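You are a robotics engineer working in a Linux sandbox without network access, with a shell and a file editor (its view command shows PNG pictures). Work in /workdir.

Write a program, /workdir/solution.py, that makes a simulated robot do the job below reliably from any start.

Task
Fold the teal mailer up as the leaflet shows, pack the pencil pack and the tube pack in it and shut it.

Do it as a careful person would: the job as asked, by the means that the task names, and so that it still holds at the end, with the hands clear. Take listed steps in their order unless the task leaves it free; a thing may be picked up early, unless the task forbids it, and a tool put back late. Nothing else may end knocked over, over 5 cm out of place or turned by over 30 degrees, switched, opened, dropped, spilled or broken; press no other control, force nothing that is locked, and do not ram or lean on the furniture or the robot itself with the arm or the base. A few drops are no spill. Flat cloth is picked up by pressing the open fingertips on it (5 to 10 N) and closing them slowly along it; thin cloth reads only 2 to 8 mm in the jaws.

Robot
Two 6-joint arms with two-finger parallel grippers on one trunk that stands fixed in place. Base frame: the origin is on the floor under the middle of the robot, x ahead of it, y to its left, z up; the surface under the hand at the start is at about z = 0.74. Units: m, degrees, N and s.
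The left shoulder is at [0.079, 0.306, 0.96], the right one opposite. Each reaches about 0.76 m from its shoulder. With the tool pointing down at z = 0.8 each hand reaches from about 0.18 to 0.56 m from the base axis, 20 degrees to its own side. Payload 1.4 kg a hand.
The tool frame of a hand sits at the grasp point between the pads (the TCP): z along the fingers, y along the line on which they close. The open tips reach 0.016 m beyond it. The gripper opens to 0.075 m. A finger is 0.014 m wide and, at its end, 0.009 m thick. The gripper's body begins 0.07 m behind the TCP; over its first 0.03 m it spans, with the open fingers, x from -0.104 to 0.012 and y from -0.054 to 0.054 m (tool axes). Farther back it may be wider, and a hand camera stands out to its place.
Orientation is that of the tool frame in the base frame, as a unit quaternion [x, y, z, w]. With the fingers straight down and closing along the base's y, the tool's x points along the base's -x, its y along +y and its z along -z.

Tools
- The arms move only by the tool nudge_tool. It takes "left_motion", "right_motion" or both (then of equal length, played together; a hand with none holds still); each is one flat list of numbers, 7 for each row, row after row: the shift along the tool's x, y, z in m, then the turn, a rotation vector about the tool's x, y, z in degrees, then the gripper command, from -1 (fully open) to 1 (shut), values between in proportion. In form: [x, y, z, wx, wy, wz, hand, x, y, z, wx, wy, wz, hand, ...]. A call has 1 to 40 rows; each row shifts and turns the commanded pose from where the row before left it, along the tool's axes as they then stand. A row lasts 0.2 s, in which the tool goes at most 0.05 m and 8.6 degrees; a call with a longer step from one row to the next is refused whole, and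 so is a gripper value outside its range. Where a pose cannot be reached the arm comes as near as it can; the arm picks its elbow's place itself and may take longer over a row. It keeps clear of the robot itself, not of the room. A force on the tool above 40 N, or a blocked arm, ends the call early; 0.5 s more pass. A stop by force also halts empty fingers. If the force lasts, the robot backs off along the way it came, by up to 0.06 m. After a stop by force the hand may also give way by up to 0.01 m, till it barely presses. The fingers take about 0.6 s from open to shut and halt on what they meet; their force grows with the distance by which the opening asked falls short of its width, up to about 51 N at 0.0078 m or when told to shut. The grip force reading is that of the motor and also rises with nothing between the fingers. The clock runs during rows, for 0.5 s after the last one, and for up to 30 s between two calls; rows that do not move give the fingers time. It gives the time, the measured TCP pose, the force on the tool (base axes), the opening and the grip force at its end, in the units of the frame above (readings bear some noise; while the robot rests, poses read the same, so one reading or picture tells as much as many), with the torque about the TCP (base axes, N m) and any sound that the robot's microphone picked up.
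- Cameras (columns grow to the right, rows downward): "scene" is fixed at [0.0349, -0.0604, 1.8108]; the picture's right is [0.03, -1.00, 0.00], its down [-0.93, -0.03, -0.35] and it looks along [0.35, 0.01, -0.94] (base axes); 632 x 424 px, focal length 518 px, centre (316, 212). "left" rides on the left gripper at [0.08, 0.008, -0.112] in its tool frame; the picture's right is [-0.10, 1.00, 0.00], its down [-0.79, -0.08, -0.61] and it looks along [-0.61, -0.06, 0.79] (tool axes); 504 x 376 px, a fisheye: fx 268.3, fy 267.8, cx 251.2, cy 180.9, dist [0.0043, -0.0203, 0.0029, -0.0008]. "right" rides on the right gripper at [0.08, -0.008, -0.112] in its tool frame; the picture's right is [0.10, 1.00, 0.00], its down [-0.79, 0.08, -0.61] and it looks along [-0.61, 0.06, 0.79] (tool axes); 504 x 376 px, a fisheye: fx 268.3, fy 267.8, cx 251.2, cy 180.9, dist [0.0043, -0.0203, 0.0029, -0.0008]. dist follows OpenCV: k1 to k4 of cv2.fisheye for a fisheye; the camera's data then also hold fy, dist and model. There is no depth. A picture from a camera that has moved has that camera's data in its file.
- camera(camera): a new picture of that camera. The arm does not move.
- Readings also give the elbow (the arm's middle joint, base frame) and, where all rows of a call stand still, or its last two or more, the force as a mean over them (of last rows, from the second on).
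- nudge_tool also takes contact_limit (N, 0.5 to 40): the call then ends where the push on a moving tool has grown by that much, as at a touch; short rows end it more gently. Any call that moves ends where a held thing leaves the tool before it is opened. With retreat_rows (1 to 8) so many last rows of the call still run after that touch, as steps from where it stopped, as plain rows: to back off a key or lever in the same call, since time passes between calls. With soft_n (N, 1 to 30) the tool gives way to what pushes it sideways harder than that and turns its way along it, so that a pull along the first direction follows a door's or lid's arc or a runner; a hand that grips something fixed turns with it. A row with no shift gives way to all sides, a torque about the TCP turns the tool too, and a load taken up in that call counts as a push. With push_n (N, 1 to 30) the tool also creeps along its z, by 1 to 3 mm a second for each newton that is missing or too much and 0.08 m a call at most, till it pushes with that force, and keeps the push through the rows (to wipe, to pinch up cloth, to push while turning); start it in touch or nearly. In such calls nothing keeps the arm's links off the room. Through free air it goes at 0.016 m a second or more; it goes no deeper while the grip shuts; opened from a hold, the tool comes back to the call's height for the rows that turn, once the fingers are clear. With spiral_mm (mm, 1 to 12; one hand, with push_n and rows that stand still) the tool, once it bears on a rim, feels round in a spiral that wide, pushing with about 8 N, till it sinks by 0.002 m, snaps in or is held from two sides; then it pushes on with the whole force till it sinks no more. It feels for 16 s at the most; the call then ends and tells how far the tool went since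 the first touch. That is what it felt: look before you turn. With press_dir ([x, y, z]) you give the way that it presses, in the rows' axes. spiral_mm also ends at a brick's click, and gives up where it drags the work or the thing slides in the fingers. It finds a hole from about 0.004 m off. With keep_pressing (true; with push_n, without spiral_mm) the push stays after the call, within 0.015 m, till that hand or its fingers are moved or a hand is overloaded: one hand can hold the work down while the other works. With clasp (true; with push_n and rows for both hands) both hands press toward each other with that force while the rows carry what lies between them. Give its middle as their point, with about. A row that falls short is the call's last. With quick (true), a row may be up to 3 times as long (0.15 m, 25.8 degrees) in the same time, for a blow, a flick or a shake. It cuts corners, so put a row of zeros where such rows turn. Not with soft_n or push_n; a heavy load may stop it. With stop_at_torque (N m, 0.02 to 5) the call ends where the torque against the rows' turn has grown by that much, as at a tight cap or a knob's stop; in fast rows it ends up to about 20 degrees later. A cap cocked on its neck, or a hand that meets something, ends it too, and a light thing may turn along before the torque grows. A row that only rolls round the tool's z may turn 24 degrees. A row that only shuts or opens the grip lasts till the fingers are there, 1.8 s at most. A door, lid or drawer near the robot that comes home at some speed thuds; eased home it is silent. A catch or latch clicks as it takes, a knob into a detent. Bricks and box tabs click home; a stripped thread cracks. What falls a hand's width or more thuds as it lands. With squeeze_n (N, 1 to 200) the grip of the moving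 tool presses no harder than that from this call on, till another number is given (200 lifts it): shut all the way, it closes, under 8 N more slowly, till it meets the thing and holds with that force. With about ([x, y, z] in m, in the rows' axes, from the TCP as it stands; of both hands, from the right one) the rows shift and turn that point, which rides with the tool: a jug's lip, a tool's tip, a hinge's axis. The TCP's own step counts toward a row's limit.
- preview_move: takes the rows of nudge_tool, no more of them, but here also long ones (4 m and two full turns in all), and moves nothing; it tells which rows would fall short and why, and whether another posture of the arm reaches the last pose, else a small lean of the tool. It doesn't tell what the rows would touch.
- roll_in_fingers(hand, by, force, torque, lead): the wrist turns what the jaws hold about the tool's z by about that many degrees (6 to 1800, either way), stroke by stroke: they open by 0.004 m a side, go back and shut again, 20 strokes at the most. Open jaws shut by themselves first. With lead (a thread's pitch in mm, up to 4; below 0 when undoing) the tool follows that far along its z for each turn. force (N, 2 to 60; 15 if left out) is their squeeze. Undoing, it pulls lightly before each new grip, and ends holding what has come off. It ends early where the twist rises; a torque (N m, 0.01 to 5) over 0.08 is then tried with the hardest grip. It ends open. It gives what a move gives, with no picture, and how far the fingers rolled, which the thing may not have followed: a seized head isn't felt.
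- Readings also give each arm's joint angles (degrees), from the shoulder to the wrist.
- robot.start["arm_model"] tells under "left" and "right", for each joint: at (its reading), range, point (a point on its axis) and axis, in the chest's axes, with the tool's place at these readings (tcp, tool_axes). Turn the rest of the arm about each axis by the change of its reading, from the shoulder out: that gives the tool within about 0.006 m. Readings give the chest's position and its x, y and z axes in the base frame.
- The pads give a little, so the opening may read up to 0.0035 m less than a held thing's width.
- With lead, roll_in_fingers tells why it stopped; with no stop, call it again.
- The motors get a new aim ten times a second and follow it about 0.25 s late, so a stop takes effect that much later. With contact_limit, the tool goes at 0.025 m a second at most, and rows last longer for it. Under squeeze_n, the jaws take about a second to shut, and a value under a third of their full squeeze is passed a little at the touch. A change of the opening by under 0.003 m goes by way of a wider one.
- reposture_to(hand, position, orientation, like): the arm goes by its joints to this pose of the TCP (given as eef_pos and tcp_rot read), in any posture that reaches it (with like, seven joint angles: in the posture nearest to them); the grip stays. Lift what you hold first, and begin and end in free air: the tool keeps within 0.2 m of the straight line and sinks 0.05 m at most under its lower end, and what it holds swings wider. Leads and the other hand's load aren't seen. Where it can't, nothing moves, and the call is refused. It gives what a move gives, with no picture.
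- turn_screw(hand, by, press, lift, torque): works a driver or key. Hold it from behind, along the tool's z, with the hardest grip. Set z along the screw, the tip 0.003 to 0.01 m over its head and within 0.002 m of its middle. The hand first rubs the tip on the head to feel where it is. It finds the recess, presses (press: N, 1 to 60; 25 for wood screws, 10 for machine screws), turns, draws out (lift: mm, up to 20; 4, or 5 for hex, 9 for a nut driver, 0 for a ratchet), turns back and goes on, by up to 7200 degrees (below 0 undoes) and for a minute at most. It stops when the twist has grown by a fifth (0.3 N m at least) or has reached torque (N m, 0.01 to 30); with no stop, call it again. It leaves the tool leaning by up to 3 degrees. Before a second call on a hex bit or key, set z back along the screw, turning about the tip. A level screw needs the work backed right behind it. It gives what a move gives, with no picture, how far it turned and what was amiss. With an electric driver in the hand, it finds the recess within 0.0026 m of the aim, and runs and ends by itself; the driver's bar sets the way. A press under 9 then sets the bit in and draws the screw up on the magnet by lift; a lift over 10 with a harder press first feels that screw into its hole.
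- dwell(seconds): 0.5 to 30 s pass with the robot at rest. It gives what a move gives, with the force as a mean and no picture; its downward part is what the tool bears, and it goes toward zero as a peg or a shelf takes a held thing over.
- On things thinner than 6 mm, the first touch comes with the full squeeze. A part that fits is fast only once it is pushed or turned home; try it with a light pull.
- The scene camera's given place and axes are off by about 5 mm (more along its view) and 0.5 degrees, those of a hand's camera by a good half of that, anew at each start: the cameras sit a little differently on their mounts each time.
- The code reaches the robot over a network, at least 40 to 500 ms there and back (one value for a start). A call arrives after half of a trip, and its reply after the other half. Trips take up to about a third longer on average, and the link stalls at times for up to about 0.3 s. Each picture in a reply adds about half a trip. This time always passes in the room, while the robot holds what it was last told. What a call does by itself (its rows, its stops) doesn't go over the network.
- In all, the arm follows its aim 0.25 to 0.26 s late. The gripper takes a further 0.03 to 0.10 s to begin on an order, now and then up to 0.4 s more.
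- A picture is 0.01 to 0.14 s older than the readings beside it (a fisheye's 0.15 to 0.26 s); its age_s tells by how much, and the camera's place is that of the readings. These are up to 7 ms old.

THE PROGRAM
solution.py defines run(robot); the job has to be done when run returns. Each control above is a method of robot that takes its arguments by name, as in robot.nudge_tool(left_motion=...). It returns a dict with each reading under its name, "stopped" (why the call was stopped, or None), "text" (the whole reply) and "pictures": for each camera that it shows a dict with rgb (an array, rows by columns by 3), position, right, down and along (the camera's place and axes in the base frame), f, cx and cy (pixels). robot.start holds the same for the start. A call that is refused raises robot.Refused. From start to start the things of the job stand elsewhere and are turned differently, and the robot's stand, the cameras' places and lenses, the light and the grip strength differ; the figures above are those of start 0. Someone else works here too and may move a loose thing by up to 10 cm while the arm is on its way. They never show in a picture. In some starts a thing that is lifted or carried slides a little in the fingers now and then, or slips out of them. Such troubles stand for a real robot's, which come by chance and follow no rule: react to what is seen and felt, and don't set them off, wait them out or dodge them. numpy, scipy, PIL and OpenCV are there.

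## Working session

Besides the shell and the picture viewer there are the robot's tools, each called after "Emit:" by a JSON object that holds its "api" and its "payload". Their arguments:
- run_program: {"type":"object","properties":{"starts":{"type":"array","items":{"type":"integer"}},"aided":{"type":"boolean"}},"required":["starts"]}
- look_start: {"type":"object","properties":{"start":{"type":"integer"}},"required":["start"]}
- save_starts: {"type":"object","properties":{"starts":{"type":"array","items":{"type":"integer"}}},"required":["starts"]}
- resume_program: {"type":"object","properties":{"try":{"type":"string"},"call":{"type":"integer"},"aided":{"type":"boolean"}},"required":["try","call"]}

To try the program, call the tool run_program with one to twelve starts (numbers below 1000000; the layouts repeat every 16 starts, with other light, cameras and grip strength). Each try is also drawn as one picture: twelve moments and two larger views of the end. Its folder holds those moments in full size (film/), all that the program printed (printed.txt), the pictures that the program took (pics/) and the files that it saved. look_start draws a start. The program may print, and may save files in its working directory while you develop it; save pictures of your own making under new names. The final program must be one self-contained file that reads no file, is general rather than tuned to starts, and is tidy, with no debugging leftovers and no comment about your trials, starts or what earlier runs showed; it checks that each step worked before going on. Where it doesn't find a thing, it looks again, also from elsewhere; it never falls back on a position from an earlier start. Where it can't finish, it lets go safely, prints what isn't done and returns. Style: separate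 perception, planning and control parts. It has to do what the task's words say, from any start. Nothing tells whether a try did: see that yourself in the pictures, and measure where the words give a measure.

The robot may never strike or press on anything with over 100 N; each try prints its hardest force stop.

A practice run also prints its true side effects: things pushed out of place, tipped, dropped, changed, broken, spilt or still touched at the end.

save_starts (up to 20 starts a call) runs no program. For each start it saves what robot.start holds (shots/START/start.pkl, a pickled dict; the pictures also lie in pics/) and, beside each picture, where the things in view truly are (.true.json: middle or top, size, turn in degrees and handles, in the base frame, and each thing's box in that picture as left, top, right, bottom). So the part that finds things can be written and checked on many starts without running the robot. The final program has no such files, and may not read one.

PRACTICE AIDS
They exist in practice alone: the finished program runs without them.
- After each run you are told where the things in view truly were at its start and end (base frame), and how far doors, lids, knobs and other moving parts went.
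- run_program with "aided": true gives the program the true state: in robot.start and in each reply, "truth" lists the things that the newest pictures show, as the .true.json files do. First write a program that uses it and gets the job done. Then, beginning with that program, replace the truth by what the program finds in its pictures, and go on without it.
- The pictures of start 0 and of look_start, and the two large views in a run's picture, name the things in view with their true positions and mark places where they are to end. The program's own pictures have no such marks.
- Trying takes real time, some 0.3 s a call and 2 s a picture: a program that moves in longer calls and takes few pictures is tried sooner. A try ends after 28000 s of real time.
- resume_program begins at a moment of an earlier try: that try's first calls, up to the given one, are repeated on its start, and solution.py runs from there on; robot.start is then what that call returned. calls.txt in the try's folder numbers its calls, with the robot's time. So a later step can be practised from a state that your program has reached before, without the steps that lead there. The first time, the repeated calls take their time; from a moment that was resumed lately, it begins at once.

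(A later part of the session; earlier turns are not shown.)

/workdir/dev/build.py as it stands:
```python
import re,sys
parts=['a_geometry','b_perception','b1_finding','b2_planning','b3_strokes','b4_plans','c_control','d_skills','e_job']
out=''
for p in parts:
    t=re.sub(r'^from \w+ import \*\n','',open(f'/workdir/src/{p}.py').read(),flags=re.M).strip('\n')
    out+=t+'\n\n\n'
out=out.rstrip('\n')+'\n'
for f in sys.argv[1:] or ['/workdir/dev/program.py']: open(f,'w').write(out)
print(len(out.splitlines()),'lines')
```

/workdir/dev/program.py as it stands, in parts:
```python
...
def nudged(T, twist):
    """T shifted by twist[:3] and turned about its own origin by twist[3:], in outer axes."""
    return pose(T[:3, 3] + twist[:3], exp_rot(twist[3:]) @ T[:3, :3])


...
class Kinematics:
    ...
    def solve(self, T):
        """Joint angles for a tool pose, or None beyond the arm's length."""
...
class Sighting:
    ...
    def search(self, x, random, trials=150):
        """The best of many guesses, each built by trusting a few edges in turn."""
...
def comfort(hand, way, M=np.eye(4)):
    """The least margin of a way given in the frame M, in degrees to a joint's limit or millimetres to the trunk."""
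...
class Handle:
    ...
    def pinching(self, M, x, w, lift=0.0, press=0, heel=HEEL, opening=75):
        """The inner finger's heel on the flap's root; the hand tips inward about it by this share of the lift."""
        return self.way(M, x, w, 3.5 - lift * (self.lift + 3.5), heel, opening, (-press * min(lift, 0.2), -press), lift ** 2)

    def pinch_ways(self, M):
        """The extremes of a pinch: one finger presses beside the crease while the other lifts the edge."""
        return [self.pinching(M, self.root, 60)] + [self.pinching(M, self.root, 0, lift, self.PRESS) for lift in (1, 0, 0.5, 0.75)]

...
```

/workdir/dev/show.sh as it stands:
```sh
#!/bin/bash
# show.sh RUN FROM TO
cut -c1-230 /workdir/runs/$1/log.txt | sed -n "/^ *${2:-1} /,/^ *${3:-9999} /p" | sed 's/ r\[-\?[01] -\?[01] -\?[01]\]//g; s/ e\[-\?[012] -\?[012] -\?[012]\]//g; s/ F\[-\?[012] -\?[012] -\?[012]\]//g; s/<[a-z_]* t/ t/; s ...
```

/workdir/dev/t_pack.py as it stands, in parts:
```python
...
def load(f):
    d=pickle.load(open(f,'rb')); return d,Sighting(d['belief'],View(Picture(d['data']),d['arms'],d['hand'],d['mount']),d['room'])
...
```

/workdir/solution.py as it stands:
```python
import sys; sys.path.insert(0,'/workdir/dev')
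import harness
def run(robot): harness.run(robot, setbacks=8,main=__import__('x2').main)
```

```bash
cd /workdir && cat dev/harness.py | head -170; cat dev/mk.sh; cat dev/x2.py
```

```text
"""dev harness: logs truth against belief, saves views and states"""
import os
for v in ('OMP_NUM_THREADS','OPENBLAS_NUM_THREADS'): os.environ[v]='1'
import sys,pickle,copyreg,time,traceback,inspect,os
sys.path.insert(0,'/workdir/dev')
import program as pg
from program import *
from PIL import Image
cv2.setNumThreads(1)
NAMES={'front wall':'front','back wall':'back','lid':'lid','tuck flap':'tuck'}
for a,t in (('right','+'),('left','-')):
    NAMES.update({f'{a} front ear':'front ear'+t,f'{a} back ear':'back ear'+t,f'{a} lid wing':'wing'+t,f'{a} outer wall':'outer'+t,f'{a} wall top':'top'+t,f'{a} inner wall':'inner'+t})
SHORT=lambda k:k.replace('front ear','fe').replace('back ear','be').replace('outer','out').replace('inner','in')
def get_pack(n): return next(p for p in PACKS if p.name==n)
copyreg.pickle(Pack,lambda p:(get_pack,(p.name,)))
f0=lambda v:'['+' '.join('%.0f'%x for x in v)+']'
def overlay(s,x,o=None,match=None,scale=1.25,text=''):
    if o is None: o,_=s.outline(x); match=np.ones(len(o.pixels))
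    im=s.picture.rgb.copy(); edge=cv2.Canny(s.clear.astype(np.uint8)*255,50,100)>0; im[edge]=(90,90,255)
    im=cv2.resize(im,None,fx=scale,fy=scale,interpolation=cv2.INTER_CUBIC)
    for p,m,c in zip(o.pixels,match,o.crease):
        cv2.circle(im,tuple(int(round(a)) for a in (p+.5)*scale-.5),1,((255,255,0) if not c else (255,255,255)) if m>.4 else (255,0,0),-1)
    cv2.putText(im,text,(4,14),0,.5,(255,255,0)); return im
def sheet(ims,cols,out):
    h=max(i.shape[0] for i in ims); w=max(i.shape[1] for i in ims); S=np.zeros((h*((len(ims)+cols-1)//cols),w*cols,3),np.uint8)
    for k,i in enumerate(ims): S[k//cols*h:k//cols*h+i.shape[0],k%cols*w:k%cols*w+i.shape[1]]=i
    Image.fromarray(S).save(out)
class Stop(BaseException): pass
SKIP={'need','_call','move_together','call','_take','go','view','look','learn','attempt','run','<lambda>','<listcomp>','<genexpr>','hooked'}
def where():
    f=sys._getframe(1); out=[]
    while f:
        if f.f_code.co_filename.endswith(('program.py','solution.py')) and f.f_code.co_name not in SKIP and f.f_code.co_qualname!='Rig.move': out.append((f.f_code.co_name,f.f_lineno-f.f_code.co_firstlineno))
        f=f.f_back
    return '<'.join('%s:%d'%o if k==0 else o[0] for k,o in enumerate(out[:2]))
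class Spy:
    def __init__(s,r):
        s.r=r; s.start=r.start; s.n=0; s.ang={}; s.shown={}; s.M=None; s.tilt=0; s.things={}; s.last=r.start; s.Refused=r.Refused; s.rig=None
        s.file=open('log.txt','w',buffering=1); s.note(r.start); s.pics={}; s.pending=None; s.wall={}
    def say(s,*a): print(*a,file=s.file)
    def note(s,res):
        s.fresh=set()
        for t in res.get('truth',[]):
            n=t['name'].replace('teal mailer ',''); s.things[n]=t
            if n in NAMES: s.ang[NAMES[n]]=t['now']; s.fresh.add(NAMES[n])
            if n=='teal mailer': s.M=table_pose(*t['centre'][:2],t['yaw']); s.tilt=t['tilt']
        if 'left_eef_pos' in res: s.last=res
    def packs(s):
        out=''
        for p in PACKS:
            t=s.things.get(p.name)
            if t and s.M is not None:
                c=np.array(t['centre']); l=apply(inverse(s.M),c)
                out+=' %s%s'%(p.name[:3],f0([*l*1e3,wrap(t['yaw']-yaw_of(s.M),180),t.get('tilt',0)])+'in' if np.hypot(*l[:2])<.09 else f0([*c*1e3,t['yaw'],t.get('tilt',0)]))
        return out
    def state(s,full=False):
        if s.M is None: return ''
        ang=' '.join('%s=%.0f%s'%(SHORT(k),v,'' if k in s.fresh else '*') for k,v in sorted(s.ang.items()) if (abs(v)>1.5 if full else abs(v-s.shown.get(k,0))>1.5))
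        s.shown.update({k:v for k,v in s.ang.items() if abs(v-s.shown.get(k,0))>1.5})
        pk=s.packs(); new=full or pk!=s.shown.get('pk'); s.shown['pk']=pk
        return f0([*s.M[:2,3]*1e3,yaw_of(s.M)])+('' if not s.tilt else 'tilt%d'%s.tilt)+' '+ang+(pk if new else '')
    def __getattr__(s,k):
        def call(**kw):
            w0=time.time()
            try: res=getattr(s.r,k)(**kw)
            except s.r.Refused as e: s.n+=1; s.say(s.n,where(),'REFUSED',e); raise
            s.n+=1; s.note(res); s.wall[k]=s.wall.get(k,0)+time.time()-w0
            extra={a:b for a,b in res.items() if b and not a.startswith(('left_','right_','chest','left joints','right joints')) and a not in('taken','time','text','pictures','truth') and not a.startswith(('stops so','head pan'))}
            if k=='camera': s.pics[kw['camera']]=(s.n,res['pictures'][kw['camera']])
            else: s.pending=(s.n,where(),[h for h in HANDS if h+'_motion' in kw],extra)
            return {a:b for a,b in res.items() if a!='truth'}
        return call
def hook(cls,name):
    def deco(fn):
        orig=getattr(cls,name)
        def hooked(*a,**k): return fn(orig,*a,**k)
        setattr(cls,name,hooked)
    return deco
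def install(cfg,spy):
    @hook(Rig,'_take')
    def _(orig,rig,reply):
        want={h:a.way for h,a in rig.arms.items()}
        try: return orig(rig,reply)
        finally:
            n,w,hands,extra=spy.pending; M=rig.M; out=[]
            for h,a in rig.arms.items():
                if h in hands or np.linalg.norm(want[h].force)>3:
                    p=want[h].point; now=apply(inverse(M)@a.pose,p); wish=apply(inverse(M)@want[h].T,p)
                    out.append('|%s%s e%s r%s F%s w%.1f g%.0f'%(h[0].upper(),f0(now*1e3),f0((now-wish)*1e3),f0(np.degrees(M[:3,:3].T@log_rot(a.pose[:3,:3]@want[h].T[:3,:3].T))),f0(M[:3,:3].T@a.force),a.width*1e3,reply[h+'_gripper_force']))
            spy.say(n,w,'t%.0f/%.0f'%(reply['time'],time.time()-cfg['t0']),spy.state(),*out,extra or '')
    @hook(Rig,'view')
    def _(orig,rig,camera):
        v=orig(rig,camera); v.n,data=spy.pics[camera]; v.camera=camera
        os.makedirs('views',exist_ok=True)
        pickle.dump(dict(data=data,arms=v.arms,hand=v.hand,mount=v.mount,belief=rig.belief,room=rig.room,ang=dict(spy.ang),fresh=spy.fresh,M=spy.M,tilt=spy.tilt,things=dict(spy.things),where=where()),open('views/%03d.pkl'%v.n,'wb'))
        return v
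    orig_track=pg.track
    def track(belief,view,*a):
        t0=time.process_time(); fit=orig_track(belief,view,*a); dt=time.process_time()-t0
        b=copy.deepcopy(belief); b.x,b.P=fit.x,fit.P; err=''
        if spy.M is not None:
            D=inverse(spy.M)@b.place()
            err='dM'+f0([*D[:2,3]*1e3,yaw_of(D)])+' '+' '.join('%s %.0f/%.0f'%(SHORT(k),b.angle(k),v) for k,v in sorted(spy.ang.items()) if abs(b.angle(k)-v)>4 and (k in spy.fresh))
        spy.say('  ',view.n,'LOOK',view.camera,where(),'good' if fit.good else 'sound' if fit.sound else 'BAD','n%.0f s%.2f a%.2f'%(fit.support,fit.share,fit.agreement),'loc'+f0(fit.x[40:43]*1e3),err,fit.amiss or '','%.1fs'%dt)
        Image.fromarray(overlay(fit.sighting,fit.x,fit.outline,fit.match,1.25 if view.hand else 1,'%d %s'%(view.n,where()))).save('views/%03d.jpg'%view.n,quality=88)
        return fit
    pg.track=track
    @hook(Rig,'choose')
    def _(orig,rig,hand,*g):
        merits=[]; f=Sighting.fit
        def fit(s,r): x=f(s,r); merits.append(x); return x
        Sighting.fit=fit
        try: k=orig(rig,hand,*g); return k
        finally:
            Sighting.fit=f; best=max(merits,key=lambda x:x.merit); D=inverse(spy.M)@rig.M
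            spy.say('  ',spy.n,'CHOOSE',hand,where(),[round(x.merit) for x in merits],'n%.0f s%.2f a%.2f'%(best.support,best.share,best.agreement),'dM'+f0([*D[:2,3]*1e3,yaw_of(D)]))
            Image.fromarray(overlay(best.sighting,best.x,best.outline,best.match,1.25,'%d %s'%(spy.n,where()))).save('views/%03d.jpg'%spy.n,quality=88)
    orig_find=pg.find_pack
    def find_pack(sighting,pack,*a,**k):
        t0=time.process_time(); P,q=orig_find(sighting,pack,*a,**k); t=spy.things.get(pack.name)
        spy.say('  ',spy.n,'PACK',pack.name,sighting.hand,where(),'q%.2f'%q,f0([*P[:3,3]*1e3,yaw_of(P)]),'err'+f0([*(P[:2,3]-t['centre'][:2])*1e3,wrap(yaw_of(P)-t['yaw'],180)]) if t else '','%.1fs'%(time.process_time()-t0))
        return P,q
    pg.find_pack=find_pack
    @hook(Room,'chart')
    def _(orig,room,s): orig(room,s); spy.say('   ROOM edge %.3f foot %.3f'%(room.edge,room.foot),room.leaflet[:2,1].round(2))
    @hook(Porter,'plan')
    def _(orig,porter,M,goals):
        t0=time.process_time(); hop,goal=orig(porter,M,goals); d=lambda h:h and (h.name,h.hand,h.sense,h.along,h.pitch)
        spy.say('   HOP pinch',d(hop.pinch),'hold',d(hop.handle),hop.standing,hop.angle,'to',f0([*hop.path[-1][:2,3]*1e3,yaw_of(hop.path[-1])]),'goal',f0([*goal[:2,3]*1e3,yaw_of(goal)]),'margin %.0f'%hop.margin,'%.1fs'%(time.process_time()-t0))
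        return hop,goal
    @hook(Setback,'__init__')
    def _(orig,e,*a):
        orig(e,*a); e.where=where()
    @hook(Job,'attempt')
    def _(orig,job,name,step):
        save(job,spy,'step%d.pkl'%job.done); line='STEP %d %s call %d t%.0f wall %.0f'%(job.done,name,spy.n,spy.last['time'],time.time()-cfg['t0'])
        spy.say(line,spy.state(True)); cfg['trail'].append('%d@%d'%(job.done,spy.n))
        if job.done>=cfg.get('until',99): raise Stop()
        def watched():
            try: return step()
            except Exception as e:
                if not isinstance(e,Setback): e.where=traceback.format_exc()[-700:]
                spy.say('SETBACK',e.where,e); print('call',spy.n,e.where,spy.state(True)); cfg['setbacks']=cfg.get('setbacks',0)-1
                if cfg['setbacks']<0: print('SETBACK',e); raise Stop()
                raise
        return orig(job,name,watched)
    for cls,names in ((Flaps,'pinch tip_up clamp hop crease_front crease_back'),(Sides,'hold_front hold_wall pin turn_ears stand_back_wall roll_wall press_ridge'),(Packs,'take'),(Lid,'stand turn_wing lower press_down square')):
        for name in names.split():
            def wrapper(orig,obj,*a,name=name,**k):
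                save(cfg['job'],spy,'s%03d_%s.pkl'%(spy.n,name),[x for x in a if not callable(x)]); return orig(obj,*a,**k)
            if hasattr(cls,name): hook(cls,name)(wrapper)
def save(job,spy,name,args=()):
    robot,job.rig.robot=job.rig.robot,None
    pickle.dump(dict(job=job,n=spy.n,ang=spy.ang,M=spy.M,things=spy.things,args=args),open(name,'wb')); job.rig.robot=robot
def run(robot,**cfg):
    spy=Spy(robot); spy.say(time.ctime()); cfg['t0']=time.time(); cfg['trail']=[]; install(cfg,spy)
    try:
        if cfg.get('resume'):
            d=pickle.load(open('/workdir/runs/'+cfg['resume'],'rb')); job=d['job']; job.rig.robot=spy; spy.n=d['n']
            spy.ang={**d['ang'],**spy.ang}; spy.things={**d['things'],**spy.things}; spy.M=d['M'] if spy.M is None else spy.M
            if 'left_eef_pos' in robot.start:
                for a in job.rig.arms.values(): a.take(robot.start)
            else: spy.last=dict(time=0)
        else: job=Job(spy)
        cfg['job']=job; job.spy_args=d.get('args') if cfg.get('resume') else None
        cfg.get('main',Job.run)(job)
    except Stop: pass
    except Exception:
        tb=traceback.format_exc(); spy.say(tb); print(tb[-900:])
    spy.say('END',spy.state(True)); print('END',' '.join(cfg['trail']),'n',spy.n,'t%.0f wall%.0f'%(spy.last['time'],time.time()-cfg['t0']),spy.state(True))
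#!/bin/bash
# usage: mk.sh "until=2, setbacks=0"
cd /workdir; python dev/build.py
cat > solution.py <<E2
import sys; sys.path.insert(0,'/workdir/dev')
import harness
def run(robot): harness.run(robot, $1)
E2
cd dev; python -c "import harness"
"""fault injection by layout"""
from harness import *
LAY=[(343,-154),(432,87),(414,-2),(352,-3),(532,-37),(521,-236),(419,-23),(317,65),(302,-113),(497,101),(434,146),(420,-96),(364,-69),(470,-169),(467,-59),(437,-29)]
PLAN={3:({1},55),9:({0,1},88)}
MOVE={12:("pencil pack",(.07,-.07)),13:("tube pack",(0,.05))}
def main(j):
    spy=j.rig.robot; lay=int(np.argmin(np.linalg.norm(np.array(LAY)/1e3-spy.M[:2,3],axis=1)))
    walls,peak=PLAN.get(lay,(set(),0)); walls=set(walls); left={'lid':peak}
    spy.say('INJECT',lay,walls,peak)
    @hook(Sides,'double_up')
    def _(orig,s,M,side,last):
        if int(last) not in walls: return orig(s,M,side,last)
        walls.discard(int(last)); rig,hand,holder=s.rig,HAND_AT[side],HAND_AT[-side]
        ways,s.clicks[side]=side_ways(M,side,"down")+side_ways(M,side,"squeeze"),rig.clicks
        if last: rig.let_go(holder); rig.retire(holder)
        rig.move(hand,ways[:-1],0.012,4,hold=3)
        rig.expect(3,side_creases(side,*SHUT)); rig.belief.disturb(4*MM,3); rig.let_go(hand,.07)
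    @hook(Lid,'lower')
    def _(orig,s):
        peak=left.pop('lid',0)
        if not peak: return orig(s)
        rig=s.rig; M=rig.M
        rig.go("right", backed(tuck_way(M, 0, -15, 4), 0, 0.035))
        rig.move("right", tuck_way(M, 0, -15, 4), shift=0.02)
        rig.move("right", [tuck_way(M, 0, *key) for key in TUCK_KEYS], shift=0.008)
        rig.move("right", [tuck_way(M, 0, *key,push=0) for key in TUCK_KEYS[::-1][1:5]]+[backed(tuck_way(M,0,30,3),0,.06)], shift=0.012)
        rig.expect(5,{'tuck':60}); rig.retire('right')
        c=lambda lid,opening=0,p=LEFT_WING.clamp: LEFT_WING.on_lid(M,p,lid,opening)
        rig.move('left',[c(a) for a in np.linspace(8,min(peak,71),8)],shift=.02)
        e=min(peak,71)
        rig.move('left',[c(e,8),c(e,8),c(e,12,(75,68,0)),c(e,12,(125,95,-4))],shift=.01)
        rig.expect(10,{LEFT_WING.name:100}); rig.belief.disturb(8*MM,5)
        rig.expect(20,{'lid':40})
        if peak>71:
            rig.go('right',at(M,(0,-5,185),aim(30,-10,0)))
            rig.move('right',[lid_top(M,-15,140),lid_top(M,-30,112),lid_top(M,-32,93,2)],shift=.008)
            s.press_down(M)
        else: rig.expect(20,{'lid':80}); rig.expect(8,{'tuck':88})
    move=dict([MOVE[lay]] if lay in MOVE else [])
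    @hook(Packs,'lift')
    def _(orig,s,transfer,height):
        f=sys._getframe(2)
        if f.f_code.co_name=='stow' and f.f_locals['pack'].name in move:
            s.rig.belief.x[:2]+=move.pop(f.f_locals['pack'].name); spy.say('INJECT move')
        return orig(s,transfer,height)
    j.run()
```

```bash
cd /workdir && dev/show.sh 085_start71 40 90 | cut -c1-260; cat runs/085_start71/printed.txt | cut -c1-200 | head -20
```

```text
40 retire:5 t130/383 [317 65 -131]  |R[351 288 236] w74.6 
41 approach:7 t135/385 [317 65 -131]  |L[-57 -33 22] e[3 -1 0] w74.6 
   42 LOOK left approach:8<pinch good n84 s0.90 a0.99 dM[-3 6 -1]   1.8s
43 tip_up:4 t138/394 [317 65 -131]  |L[-58 -34 9] w74.6 
44 tip_up:6 t140/395 [317 65 -131]  |L[-58 -34 7] e[2 -3 4] F[-1 -0 9] w74.5 
45 tip_up:8 t142/396 [317 65 -131]  |L[-59 -41 3] e[1 -6 2] r[-2 -0 0] F[-1 4 28] w74.1 
46 tip_up:18 t145/399 [315 68 -131]  |L[-58 -44 1] e[2 -10 -0] r[-3 -0 0] F[0 -1 27] w61.9 g11 
47 tip_up:19 t148/401 [315 67 -131] front=8 |L[-59 -41 4] e[1 1 5] F[-1 -8 33] w60.8 g11 
48 tip_up:20 t152/405 [315 67 -131]  |L[-56 -30 0] e[4 5 -2] F[-0 -5 21] w42.1 
49 tip_up:25 t154/407 [315 67 -131]  |L[-57 -49 18] e[3 -18 14] r[-5 -1 -0] F[0 -5 13] w73.9 
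50 tip_up:27 t157/408 [316 66 -131]  |L[-60 -30 75] F[-1 3 -0] w75.0 
51 approach:7 t159/409 [316 66 -131]  |L[-59 -35 22] e[1 -3 -0] w75.0 
   52 LOOK left approach:8<pinch good n85 s0.90 a0.99 dM[-4 8 -1]   2.0s
53 tip_up:4 t162/416 [316 66 -131]  |L[-59 -34 9] w75.0 
54 tip_up:6 t164/417 [316 66 -131]  |L[-58 -35 6] e[2 -3 3] F[-1 -2 8] w75.0 
55 tip_up:8 t166/418 [316 66 -131]  |L[-59 -41 3] e[1 -6 2] r[-2 0 -0] F[0 6 27] w74.5 
56 tip_up:18 t169/420 [315 67 -131]  |L[-59 -45 1] e[1 -10 -0] r[-2 -0 -0] F[0 0 26] w58.5 g6 
57 tip_up:19 t172/423 [315 67 -131] front=14 |L[-58 -44 3] e[2 1 5] F[-1 -8 27] w57.7 g10 
58 tip_up:20 t177/429 [315 67 -131] front=58 |L[-56 -38 4] e[4 0 3] r[-1 -2 -1] F[-0 -6 23] w53.4 g7 
59 tip_up:25 t178/431 [315 67 -131] front=26 |L[-57 -48 14] e[3 -14 10] r[-4 -1 -1] F[0 -6 11] w74.2 
60 tip_up:27 t181/433 [317 65 -131]  |L[-61 -32 74] w75.0 
61 approach:7 t183/434 [317 65 -131]  |L[-59 -33 22] w75.0 
   62 LOOK left approach:8<pinch good n82 s0.91 a0.98 dM[-4 8 -1]   1.9s
63 tip_up:4 t187/440 [317 65 -131]  |L[-59 -32 10] w75.0 
64 tip_up:6 t189/441 [317 65 -131]  |L[-59 -33 6] e[1 -1 3] F[-1 -1 7] w75.0 
65 tip_up:8 t190/442 [317 65 -131]  |L[-61 -39 3] e[-1 -6 2] r[-2 -0 0] F[-1 5 26] w74.4 
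66 tip_up:18 t193/444 [313 68 -131] front=28 |L[-59 -42 1] e[1 -8 -0] r[-2 -0 0] F[-1 -0 28] w57.0 g7 
67 tip_up:19 t195/446 [313 68 -131] front=55 |L[-60 -35 3] e[-0 7 4] F[2 -7 28] w44.1 g2 
68 tip_up:20 t199/451 [313 68 -131] front=90 |L[-57 -36 5] e[3 0 3] F[-1 -6 21] w42.6 
69 tip_up:25 t201/453 [313 68 -131] front=44 |L[-58 -48 18] e[2 -17 14] r[-5 -1 -1] F[0 -6 13] w74.0 
SETBACK joints_for:2 the left hand cannot reach [0.33  0.132 0.775]
END [313 68 -131] front=44 pen[407 366 748 0 0] tub[494 -406 748 46 0]
wall {'nudge_tool': 120, 'camera': 17} cpu 74 rss 143
call 21 take:27<set_aside [317 65 -131]  pen[407 366 748 0 0] tub[462 -300 748 26 0]
Setback while trying to stand the front wall: the tube pack is not in the jaws
call 69 joints_for:2<rows [313 68 -131] front=44 pen[407 366 748 0 0] tub[494 -406 748 46 0]
Setback while trying to stand the front wall: the left hand cannot reach [0.33  0.132 0.775]
Setback while trying to stand the front wall: the left hand cannot reach [0.318 0.141 0.789]
Setback while trying to stand the front wall: the left hand cannot reach [0.318 0.141 0.789]
Setback while trying to stand the front wall: the left hand cannot reach [0.318 0.141 0.789]
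Setback while trying to stand the front wall: the left hand cannot reach [0.318 0.141 0.789]
Setback while trying to stand the front wall: the left hand cannot reach [0.318 0.141 0.789]
Setback while trying to stand the front wall: the left hand cannot reach [0.318 0.141 0.789]
Not done: stand the front wall; stand the back wall; fold the first side wall; fold the second side wall; put the pencil pack in; put the tube pack in; shut the lid
END 0@0 1@4 n 69 t201 wall454 [313 68 -131] front=44 pen[407 366 748 0 0] tub[494 -406 748 46 0]
```

```bash
cd /workdir && cat > dev/t71.py <<'E'
import sys; sys.path.insert(0,'/workdir/dev')
from harness import *
d=pickle.load(open('runs/085_start71/s062_tip_up.pkl','rb')); job=d['job']; rig=job.rig; handle,M=d['args']
a=rig.arms['left']
print(vars(handle).keys(),handle.along,handle.pitch,handle.sense)
print('q',np.degrees(a.q).round(1),'off',np.degrees(a.offsets).round(1),'local',a.local.round(4))
for w in handle.pinch_ways(M): 
    q=a.kinematics.solve(w.T); print(np.degrees(q).round(1), comfort('left',w), np.degrees(q-a.offsets).round(1))
for p in ([0.33,0.132,0.775],[0.318,0.141,0.789]):
    T=handle.pinching(M,handle.root,0,1).T.copy(); print(T[:3,3]); T[:3,3]=p
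    q=a.kinematics.solve(nudged(T,-a.local)); print(np.degrees(q-a.offsets).round(1))
E
python dev/build.py; python dev/t71.py; tail -5 runs/085_start71/calls.txt; grep -h "cannot reach" runs/08[1-5]*/log.txt | sed 's/\[.*//' | sort | uniq -c
```

```text
2609 lines
dict_keys(['name', 'hand', 'sense', 'along', 'pitch', 'length', 'frame', 'root', 'lift']) 60 -20 -1
q [ 19.7  22.8 130.5  27.   89.3  68.7] off [ 0.7 -1.4  0.8 -2.9 -0.6 -0.4] local [-0.0002  0.0002 -0.0008 -0.0006  0.0016 -0.0003]
[ 20.5  15.2 128.4  33.1  88.8  68.6] 46.58148019158695 [ 19.8  16.5 127.6  36.   89.4  69. ]
[ 36.4  57.2  78.3  82.7 113.6  85.4] 5.262702672117895 [ 35.6  58.6  77.5  85.6 114.2  85.8]
[ 20.5  25.8 132.   18.8  88.8  68.5] 25.467521759511715 [ 19.8  27.2 131.3  21.7  89.4  69. ]
[ 27.2  37.8 107.4  51.2  99.5  75.8] 36.796896399242414 [ 26.5  39.2 106.6  54.1 100.1  76.2]
[ 31.6  46.6  93.5  66.7 106.2  80.6] 21.26019560427222 [ 30.9  47.9  92.8  69.6 106.8  81. ]
[0.31937227 0.14181647 0.7808361 ]
[ 35.9  62.3  71.2  88.2 114.1  86. ]
[0.31937227 0.14181647 0.7808361 ]
[ 35.9  57.4  77.5  86.8 114.1  86. ]
65 190.2 s nudge_tool
66 192.7 s nudge_tool
67 194.6 s nudge_tool
68 199.1 s nudge_tool
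69 200.9 s nudge_tool
      3 SETBACK joints_for:2<rows the left hand cannot reach 
     12 SETBACK route:3<route the left hand cannot reach 
      2 SETBACK route:3<route the right hand cannot reach 
```

```bash
cd /workdir && python dev/ends.py 085 | cut -c1-170; python dev/drift.py 085; grep -n "roll_wall" runs/085_start52/log.txt | cut -c1-250 | sed 's/ r\[-\?[01] -\?[01] -\?[01]\]//g' | tail -14; grep -n "def in_mailer" -A12 src/b4_plans.py; grep -n "def berthed" -A12 src/b4_plans.py
```

```text
085_start49 L t8 2/0/0 al22 pp6 | t0 14/7/7 al18 pp7 | t0 67/7/7 al22 pp24
085_start49 R t9 3/1/0 al26 pp13 | t1 13/7/6 al19 pp8 | t0 66/7/6 al21 pp21
085_start51 L t8 0/0/0 al20 pp3 | t0 14/7/6 al17 pp6 | t0 64/7/6 al24 pp20
085_start51 R t8 4/1/2 al26 pp14 | t1 13/7/6 al21 pp9 | t0 68/7/6 al24 pp23
085_start52 R t9 3/0/0 al29 pp11 | t0 15/8/7 al22 pp9 | t0 67/8/7 al23 pp24
085_start52 L t9 4/1/2 al31 pp17 | t2 14/10/9 al29 pp18 | t0 84/-14/-24 al23 pp2
085_start57 L t8 4/2/2 al29 pp11 | t0 15/8/7 al20 pp9 | t0 68/6/5 al24 pp22
085_start57 R t9 1/1/0 al24 pp9 | t1 14/7/6 al20 pp9 | t0 68/7/6 al22 pp23
085_start62 L t8 3/0/0 al24 pp9 | t0 14/8/7 al18 pp10 | t0 67/8/7 al19 pp24
085_start62 R t9 3/1/0 al27 pp15 | t1 13/7/7 al23 pp8 | t0 69/7/7 al21 pp24
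085_start63 L t8 3/0/0 al23 pp10 | t0 13/8/7 al16 pp8 | t0 65/8/7 al21 pp22
085_start63 R t9 4/1/2 al32 pp15 | t3 16/8/8 al33 pp22 | t2 69/8/8 al22 pp33
085_start64 L t8 2/0/0 al23 pp8 | t0 13/8/7 al18 pp9 | t0 66/8/7 al21 pp24
085_start64 R t9 4/1/2 al29 pp19 | t2 13/8/7 al25 pp14 | t1 69/8/7 al22 pp29
085_start72 L t9 2/0/0 al25 pp11 | t0 14/8/7 al17 pp9 | t0 64/8/7 al24 pp22
085_start72 R t8 4/1/2 al25 pp14 | t1 13/8/7 al22 pp9 | t1 70/7/6 al24 pp29
085_start76 L t9 2/0/0 al26 pp10 | t0 14/8/7 al18 pp8 | t0 67/8/7 al22 pp25
085_start76 R t9 4/1/2 al30 pp17 | t1 15/9/8 al26 pp14 | t0 69/6/5 al25 pp25
085_start77 L t8 3/0/0 al24 pp9 | t0 14/7/6 al19 pp6 | t0 66/7/6 al22 pp22
085_start77 R t9 5/1/2 al32 pp17 | t2 16/8/7 al29 pp17 | t1 69/7/6 al25 pp28
front hold 10 u true 2.0 1.0 resid 0.8 0.7 v -0.4 1.4 -0.1 0.8
[[3 1 3 2 3 0 1 2 2 3]
 [2 0 1 2 1 0 1 1 2 2]]
wall hold 10 u true 5.4 1.2 resid 1.5 0.7 v -3.0 2.2 -2.2 0.4
[[3 5 7 4 6 7 5 5 6 6]
 [2 4 4 2 4 5 4 4 5 5]]
191:172 roll_wall:18<roll_side t435/844 [371 0 -89] in+=8 top+=95 |L[-56 -57 7] e[1 0 -2] F[-1 0 12] w2.4 g56 |R[76 -11 45] e[2 -1 -3] F[1 -1 3] w46.2 g0 
192:173 double_up:8<roll_wall t438/848 [371 0 -89] in+=59 top+=98 wing+=30 |L[-56 -57 7] e[1 0 -2] F[-0 0 11] w2.4 g56 |R[81 -10 25] e[0 -0 -0] F[-1 -1 2] w33.4 g0 
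193:174 double_up:9<roll_wall t440/851 [371 0 -89] in+=110 top+=70 |L[-56 -57 7] e[1 0 -2] F[-1 -0 13] w2.4 g56 |R[85 -9 25] e[-2 1 5] F[2 -0 1] w12.9 g3 
194:175 double_up:10<roll_wall t442/854 [371 0 -89] in+=100 top+=80 wing+=28 |L[-56 -57 7] e[1 0 -2] F[-0 0 12] w2.4 g56 |R[84 -9 21] e[-1 1 3] F[-1 1 4] w9.5 g7 {'heard': 'click'}
222:202 approach:7<roll_wall t513/966 [368 -9 -91]  |L[-241 -8 61] e[-1 2 1] F[0 -0 1] w0.0 g39 |R[78 -10 10] e[3 -2 -2] F[1 1 8] w9.0 g34 
223:   203 LOOK left approach:8<roll_wall good n140 s0.86 a0.97 loc[0 1 0] dM[1 7 0] in+ 94/89 top+ 86/92 wing+ 29/22  2.3s
224:204 roll_wall:5<roll_side t517/977 [368 -9 -91]  |L[-227 -11 14] e[1 -1 -1] F[-1 0 0] w0.0 g38 |R[77 -11 10] e[3 -2 -2] F[0 1 7] w9.0 g33 
225:205 roll_wall:6<roll_side t519/979 [363 -8 -90]tilt9  |R[78 -12 12] e[1 -2 -2] F[-1 1 -0] w9.0 g33 
226:206 roll_wall:7<roll_side t520/981 [363 -8 -90]tilt9 in-=2 out-=4 |L[-195 -10 26] e[-1 0 -1] F[-1 1 -2] w0.0 g39 
227:207 roll_wall:8<roll_side t522/983 [366 -2 -90]tilt2 in-=9 out-=14 top-=10 |R[73 -11 10] e[-2 -2 -2] F[1 -2 10] w9.0 g33 
228:208 roll_wall:12<roll_side t525/987 [366 -4 -90] in-=-24 out-=84 top-=-14 |L[-126 -9 88] e[2 1 6] r[2 -1 -2] F[-4 -1 3] w0.0 g38 |R[73 -11 10] e[-1 -2 -2] F[-0 0 9] w9.0 g33 
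229:209 roll_wall:12<roll_side t526/990 [371 -20 -89] be-=106 fe-=133 in-=-51 out-=92 top-=14 |L[-109 -5 79] e[-15 5 15] F[-20 -5 19] w36.0 g0 |R[88 -6 10] e[14 3 -2] r[-0 -2 0] F[8 1 11] w9.4 g34 
230:210 roll_wall:15<roll_side t531/996 [364 35 -90]tilt9 be-=89 fe-=88 in-=19 out-=8 top-=5 |L[-222 -11 68] e[18 -1 8] r[1 -4 -2] F[7 -1 -1] w0.3 g41 |R[39 -14 11] e[-36 -5 -2] r[-1 7 -0] F[-6 -1 4] w9.1 g33 
231:SETBACK roll_wall:16<roll_side the side flap catches on the finger
171:def in_mailer(P, margin=0.0):
172-    return abs(P[0, 3]) < 0.075 + margin and abs(P[1, 3]) < 0.045 + margin / 2
173-
174-
175-def berthed(pack, P):
176-    """Whether a pack, given in the mailer's frame, leaves room for the wings and the tuck flap."""
177-    u, v, w = pack.points(P).T / MM
178-    return -64 < u.min() and u.max() < 70 and -30 < v.min() and P[2, 3] < pack.berth[2] + 0.01
179-
180-
181-class Transfer:
182-    """A hand's pose in a pack's frame before and after the jaws shut, and its pose where it sets the pack down."""
183-
175:def berthed(pack, P):
176-    """Whether a pack, given in the mailer's frame, leaves room for the wings and the tuck flap."""
177-    u, v, w = pack.points(P).T / MM
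178-    return -64 < u.min() and u.max() < 70 and -30 < v.min() and P[2, 3] < pack.berth[2] + 0.01
179-
180-
181-class Transfer:
182-    """A hand's pose in a pack's frame before and after the jaws shut, and its pose where it sets the pack down."""
183-
184-    def __init__(self, hand, pick, grip, place, margin):
185-        self.hand, self.pick, self.grip, self.place, self.margin = hand, pick, grip, place, margin
186-
187-
```

```bash
cd /workdir; grep -n "def gripper_solids" -A16 src/b_perception.py
```

```text
100:def gripper_solids(opening):
101-    """Convex pieces of a gripper in its tool frame, each as its corner points."""
102-    finger = np.array([[6, 0, 19], [6, 4, 19], [-5, 0, 19], [-5, 4, 19], [6, 28, -57], [6, 0, -57], [0, 28, -72], [0, 0, -72],
103-                       [-42, 0, -20], [-42, 10, -20], [-100, 0, -52], [-100, 22, -57]]) * MM
104-    body = np.array([[x, y, z] for x in (-104, 8) for y in (-52, 52) for z in (-70, -100)]) * MM
105-    return [(finger + [0, opening / 2, 0]) * [1, s, 1] for s in (1, -1)] + [body]
106-
107-
108-def robot_mask(picture, camera, arms, own=None):
109-    """True where the picture is clear of the robot. arms: hand -> (joint angles, tool pose, opening)."""
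110-    hidden = np.zeros(picture.grey.shape, np.uint8)
111-    for hand, (q, tool, opening) in arms.items():
112-        drawn = np.zeros_like(hidden)
113-        for solid in gripper_solids(opening):
114-            corners = apply(tool, solid)
115-            filled = np.concatenate([corners, ((corners[:, None] + corners) / 2).reshape(-1, 3)])
116-            filled = filled[(filled - camera[:3, 3]) @ camera[:3, 2] > -0.01]
```

```bash
cd /workdir && cat > dev/drift2.py <<'E'
import re,sys,glob,numpy as np
rows=[]
for r in sorted(sum((glob.glob('/workdir/runs/%s*'%n) for n in sys.argv[1:]),[])):
    seq=None
    for l in open(r+'/log.txt'):
        m=re.match(r'\s+\d+ LOOK (\w+) approach:8<roll_wall',l)
        if m: hand=m.group(1); seq=[]; continue
        m=re.match(r'(\d+) roll_wall:(\d+)<\S* t\d+/\d+ \[(-?\d+) (-?\d+) (-?\d+)\]',l)
        if m and seq is not None:
            H='L' if hand=='right' else 'R'; e=re.search(r'\|'+H+r'\[(-?\d+) (-?\d+) (-?\d+)\] e\[(-?\d+) (-?\d+) (-?\d+)\]',l)
            seq.append((np.array([int(x) for x in m.groups()[2:]]),e and np.array([int(x) for x in e.groups()])))
            if len(seq)==4:
                s=1 if hand=='right' else -1; dM=seq[3][0]-seq[0][0]; dh=seq[3][1]-seq[0][1]
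                rows.append([-s*dM[1],s*dh[0],s*seq[0][1][3],s*seq[3][1][3],abs(seq[0][1][1])>30]); seq=None
a=np.array(rows,float)
for k in (1,0):
    b=a[a[:,4]==k]; print('front hold' if k else 'wall hold',len(b))
    print(b[:,:4].T.astype(int)); r=b[:,0]+b[:,2]; print('true+e0',r.mean().round(1),r.std().round(1),'true',b[:,0].mean().round(1),b[:,0].std().round(1))
E
python dev/drift2.py 081 082 084 085
```

```text
front hold 43
[[ 2  4  0  1  2 -1  2 -1  1  5  4  2  1  0  4 -1  0  0 -1  4  3  3  3  4
   4  0  5  4  0  0  1  1  2  3  1  3  2  3  0  1  2  2  3]
 [ 2  2  1  1  1 -1  1  0  1  3  3  1  0  1  2 -1  0 -1  0  4  2  1  3  1
   3 -1  4  2  0  0  1  1  2  2  0  1  2  1  0  1  1  2  2]
 [ 0 -3 -3 -2 -1  0 -1 -1 -2 -3 -2 -2 -1 -2 -2 -1 -1 -1 -1 -4 -3 -3 -2  0
  -2 -1 -1 -1 -1 -3 -1 -2 -2 -3 -1 -1 -3 -2  0 -2 -2 -2 -1]
 [ 1 -1 -2 -1  0 -1  0 -2  0 -1  0 -1 -1 -1  1 -2 -1 -2 -1  0  0 -2  1  1
   1 -2  3  1 -1 -3  0 -2  0  0  0  1 -1 -1  0 -1 -1  0  1]]
true+e0 0.1 1.7 true 1.8 1.7
wall hold 40
[[ 3  5  6  5  4  3 -1  1  0  1  5  6 11  3  6  6  6  7  4  9  7  0  6  6
   7  0  5  6 -2  8  3  5  7  4  6  7  5  5  6  6]
 [ 3  4  5  4  3  2 -2  0 -1 -1  3  6  9  2  4  5  5  5  3  7  5  0  5  6
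   6 -1  4  3 -2  6  2  4  4  2  4  5  4  4  5  5]
 [-2 -4 -5 -4 -3 -4 -5 -4 -3 -3 -3 -5 -7 -5 -3 -4 -3 -4 -2 -5 -4  0 -3 -4
  -2 -6 -2 -4 -3 -5 -3 -4 -3 -3 -5 -6 -2 -2 -4 -4]
 [ 1  0  0  0  0 -2 -6 -4 -4 -3  1  1  2 -3  2  0  2  2  1  2  0  0  2  2
   3 -7  1  0 -5  1 -1  0  2  0  0  0  2  2  0  1]]
true+e0 1.0 2.6 true 4.7 2.7
```

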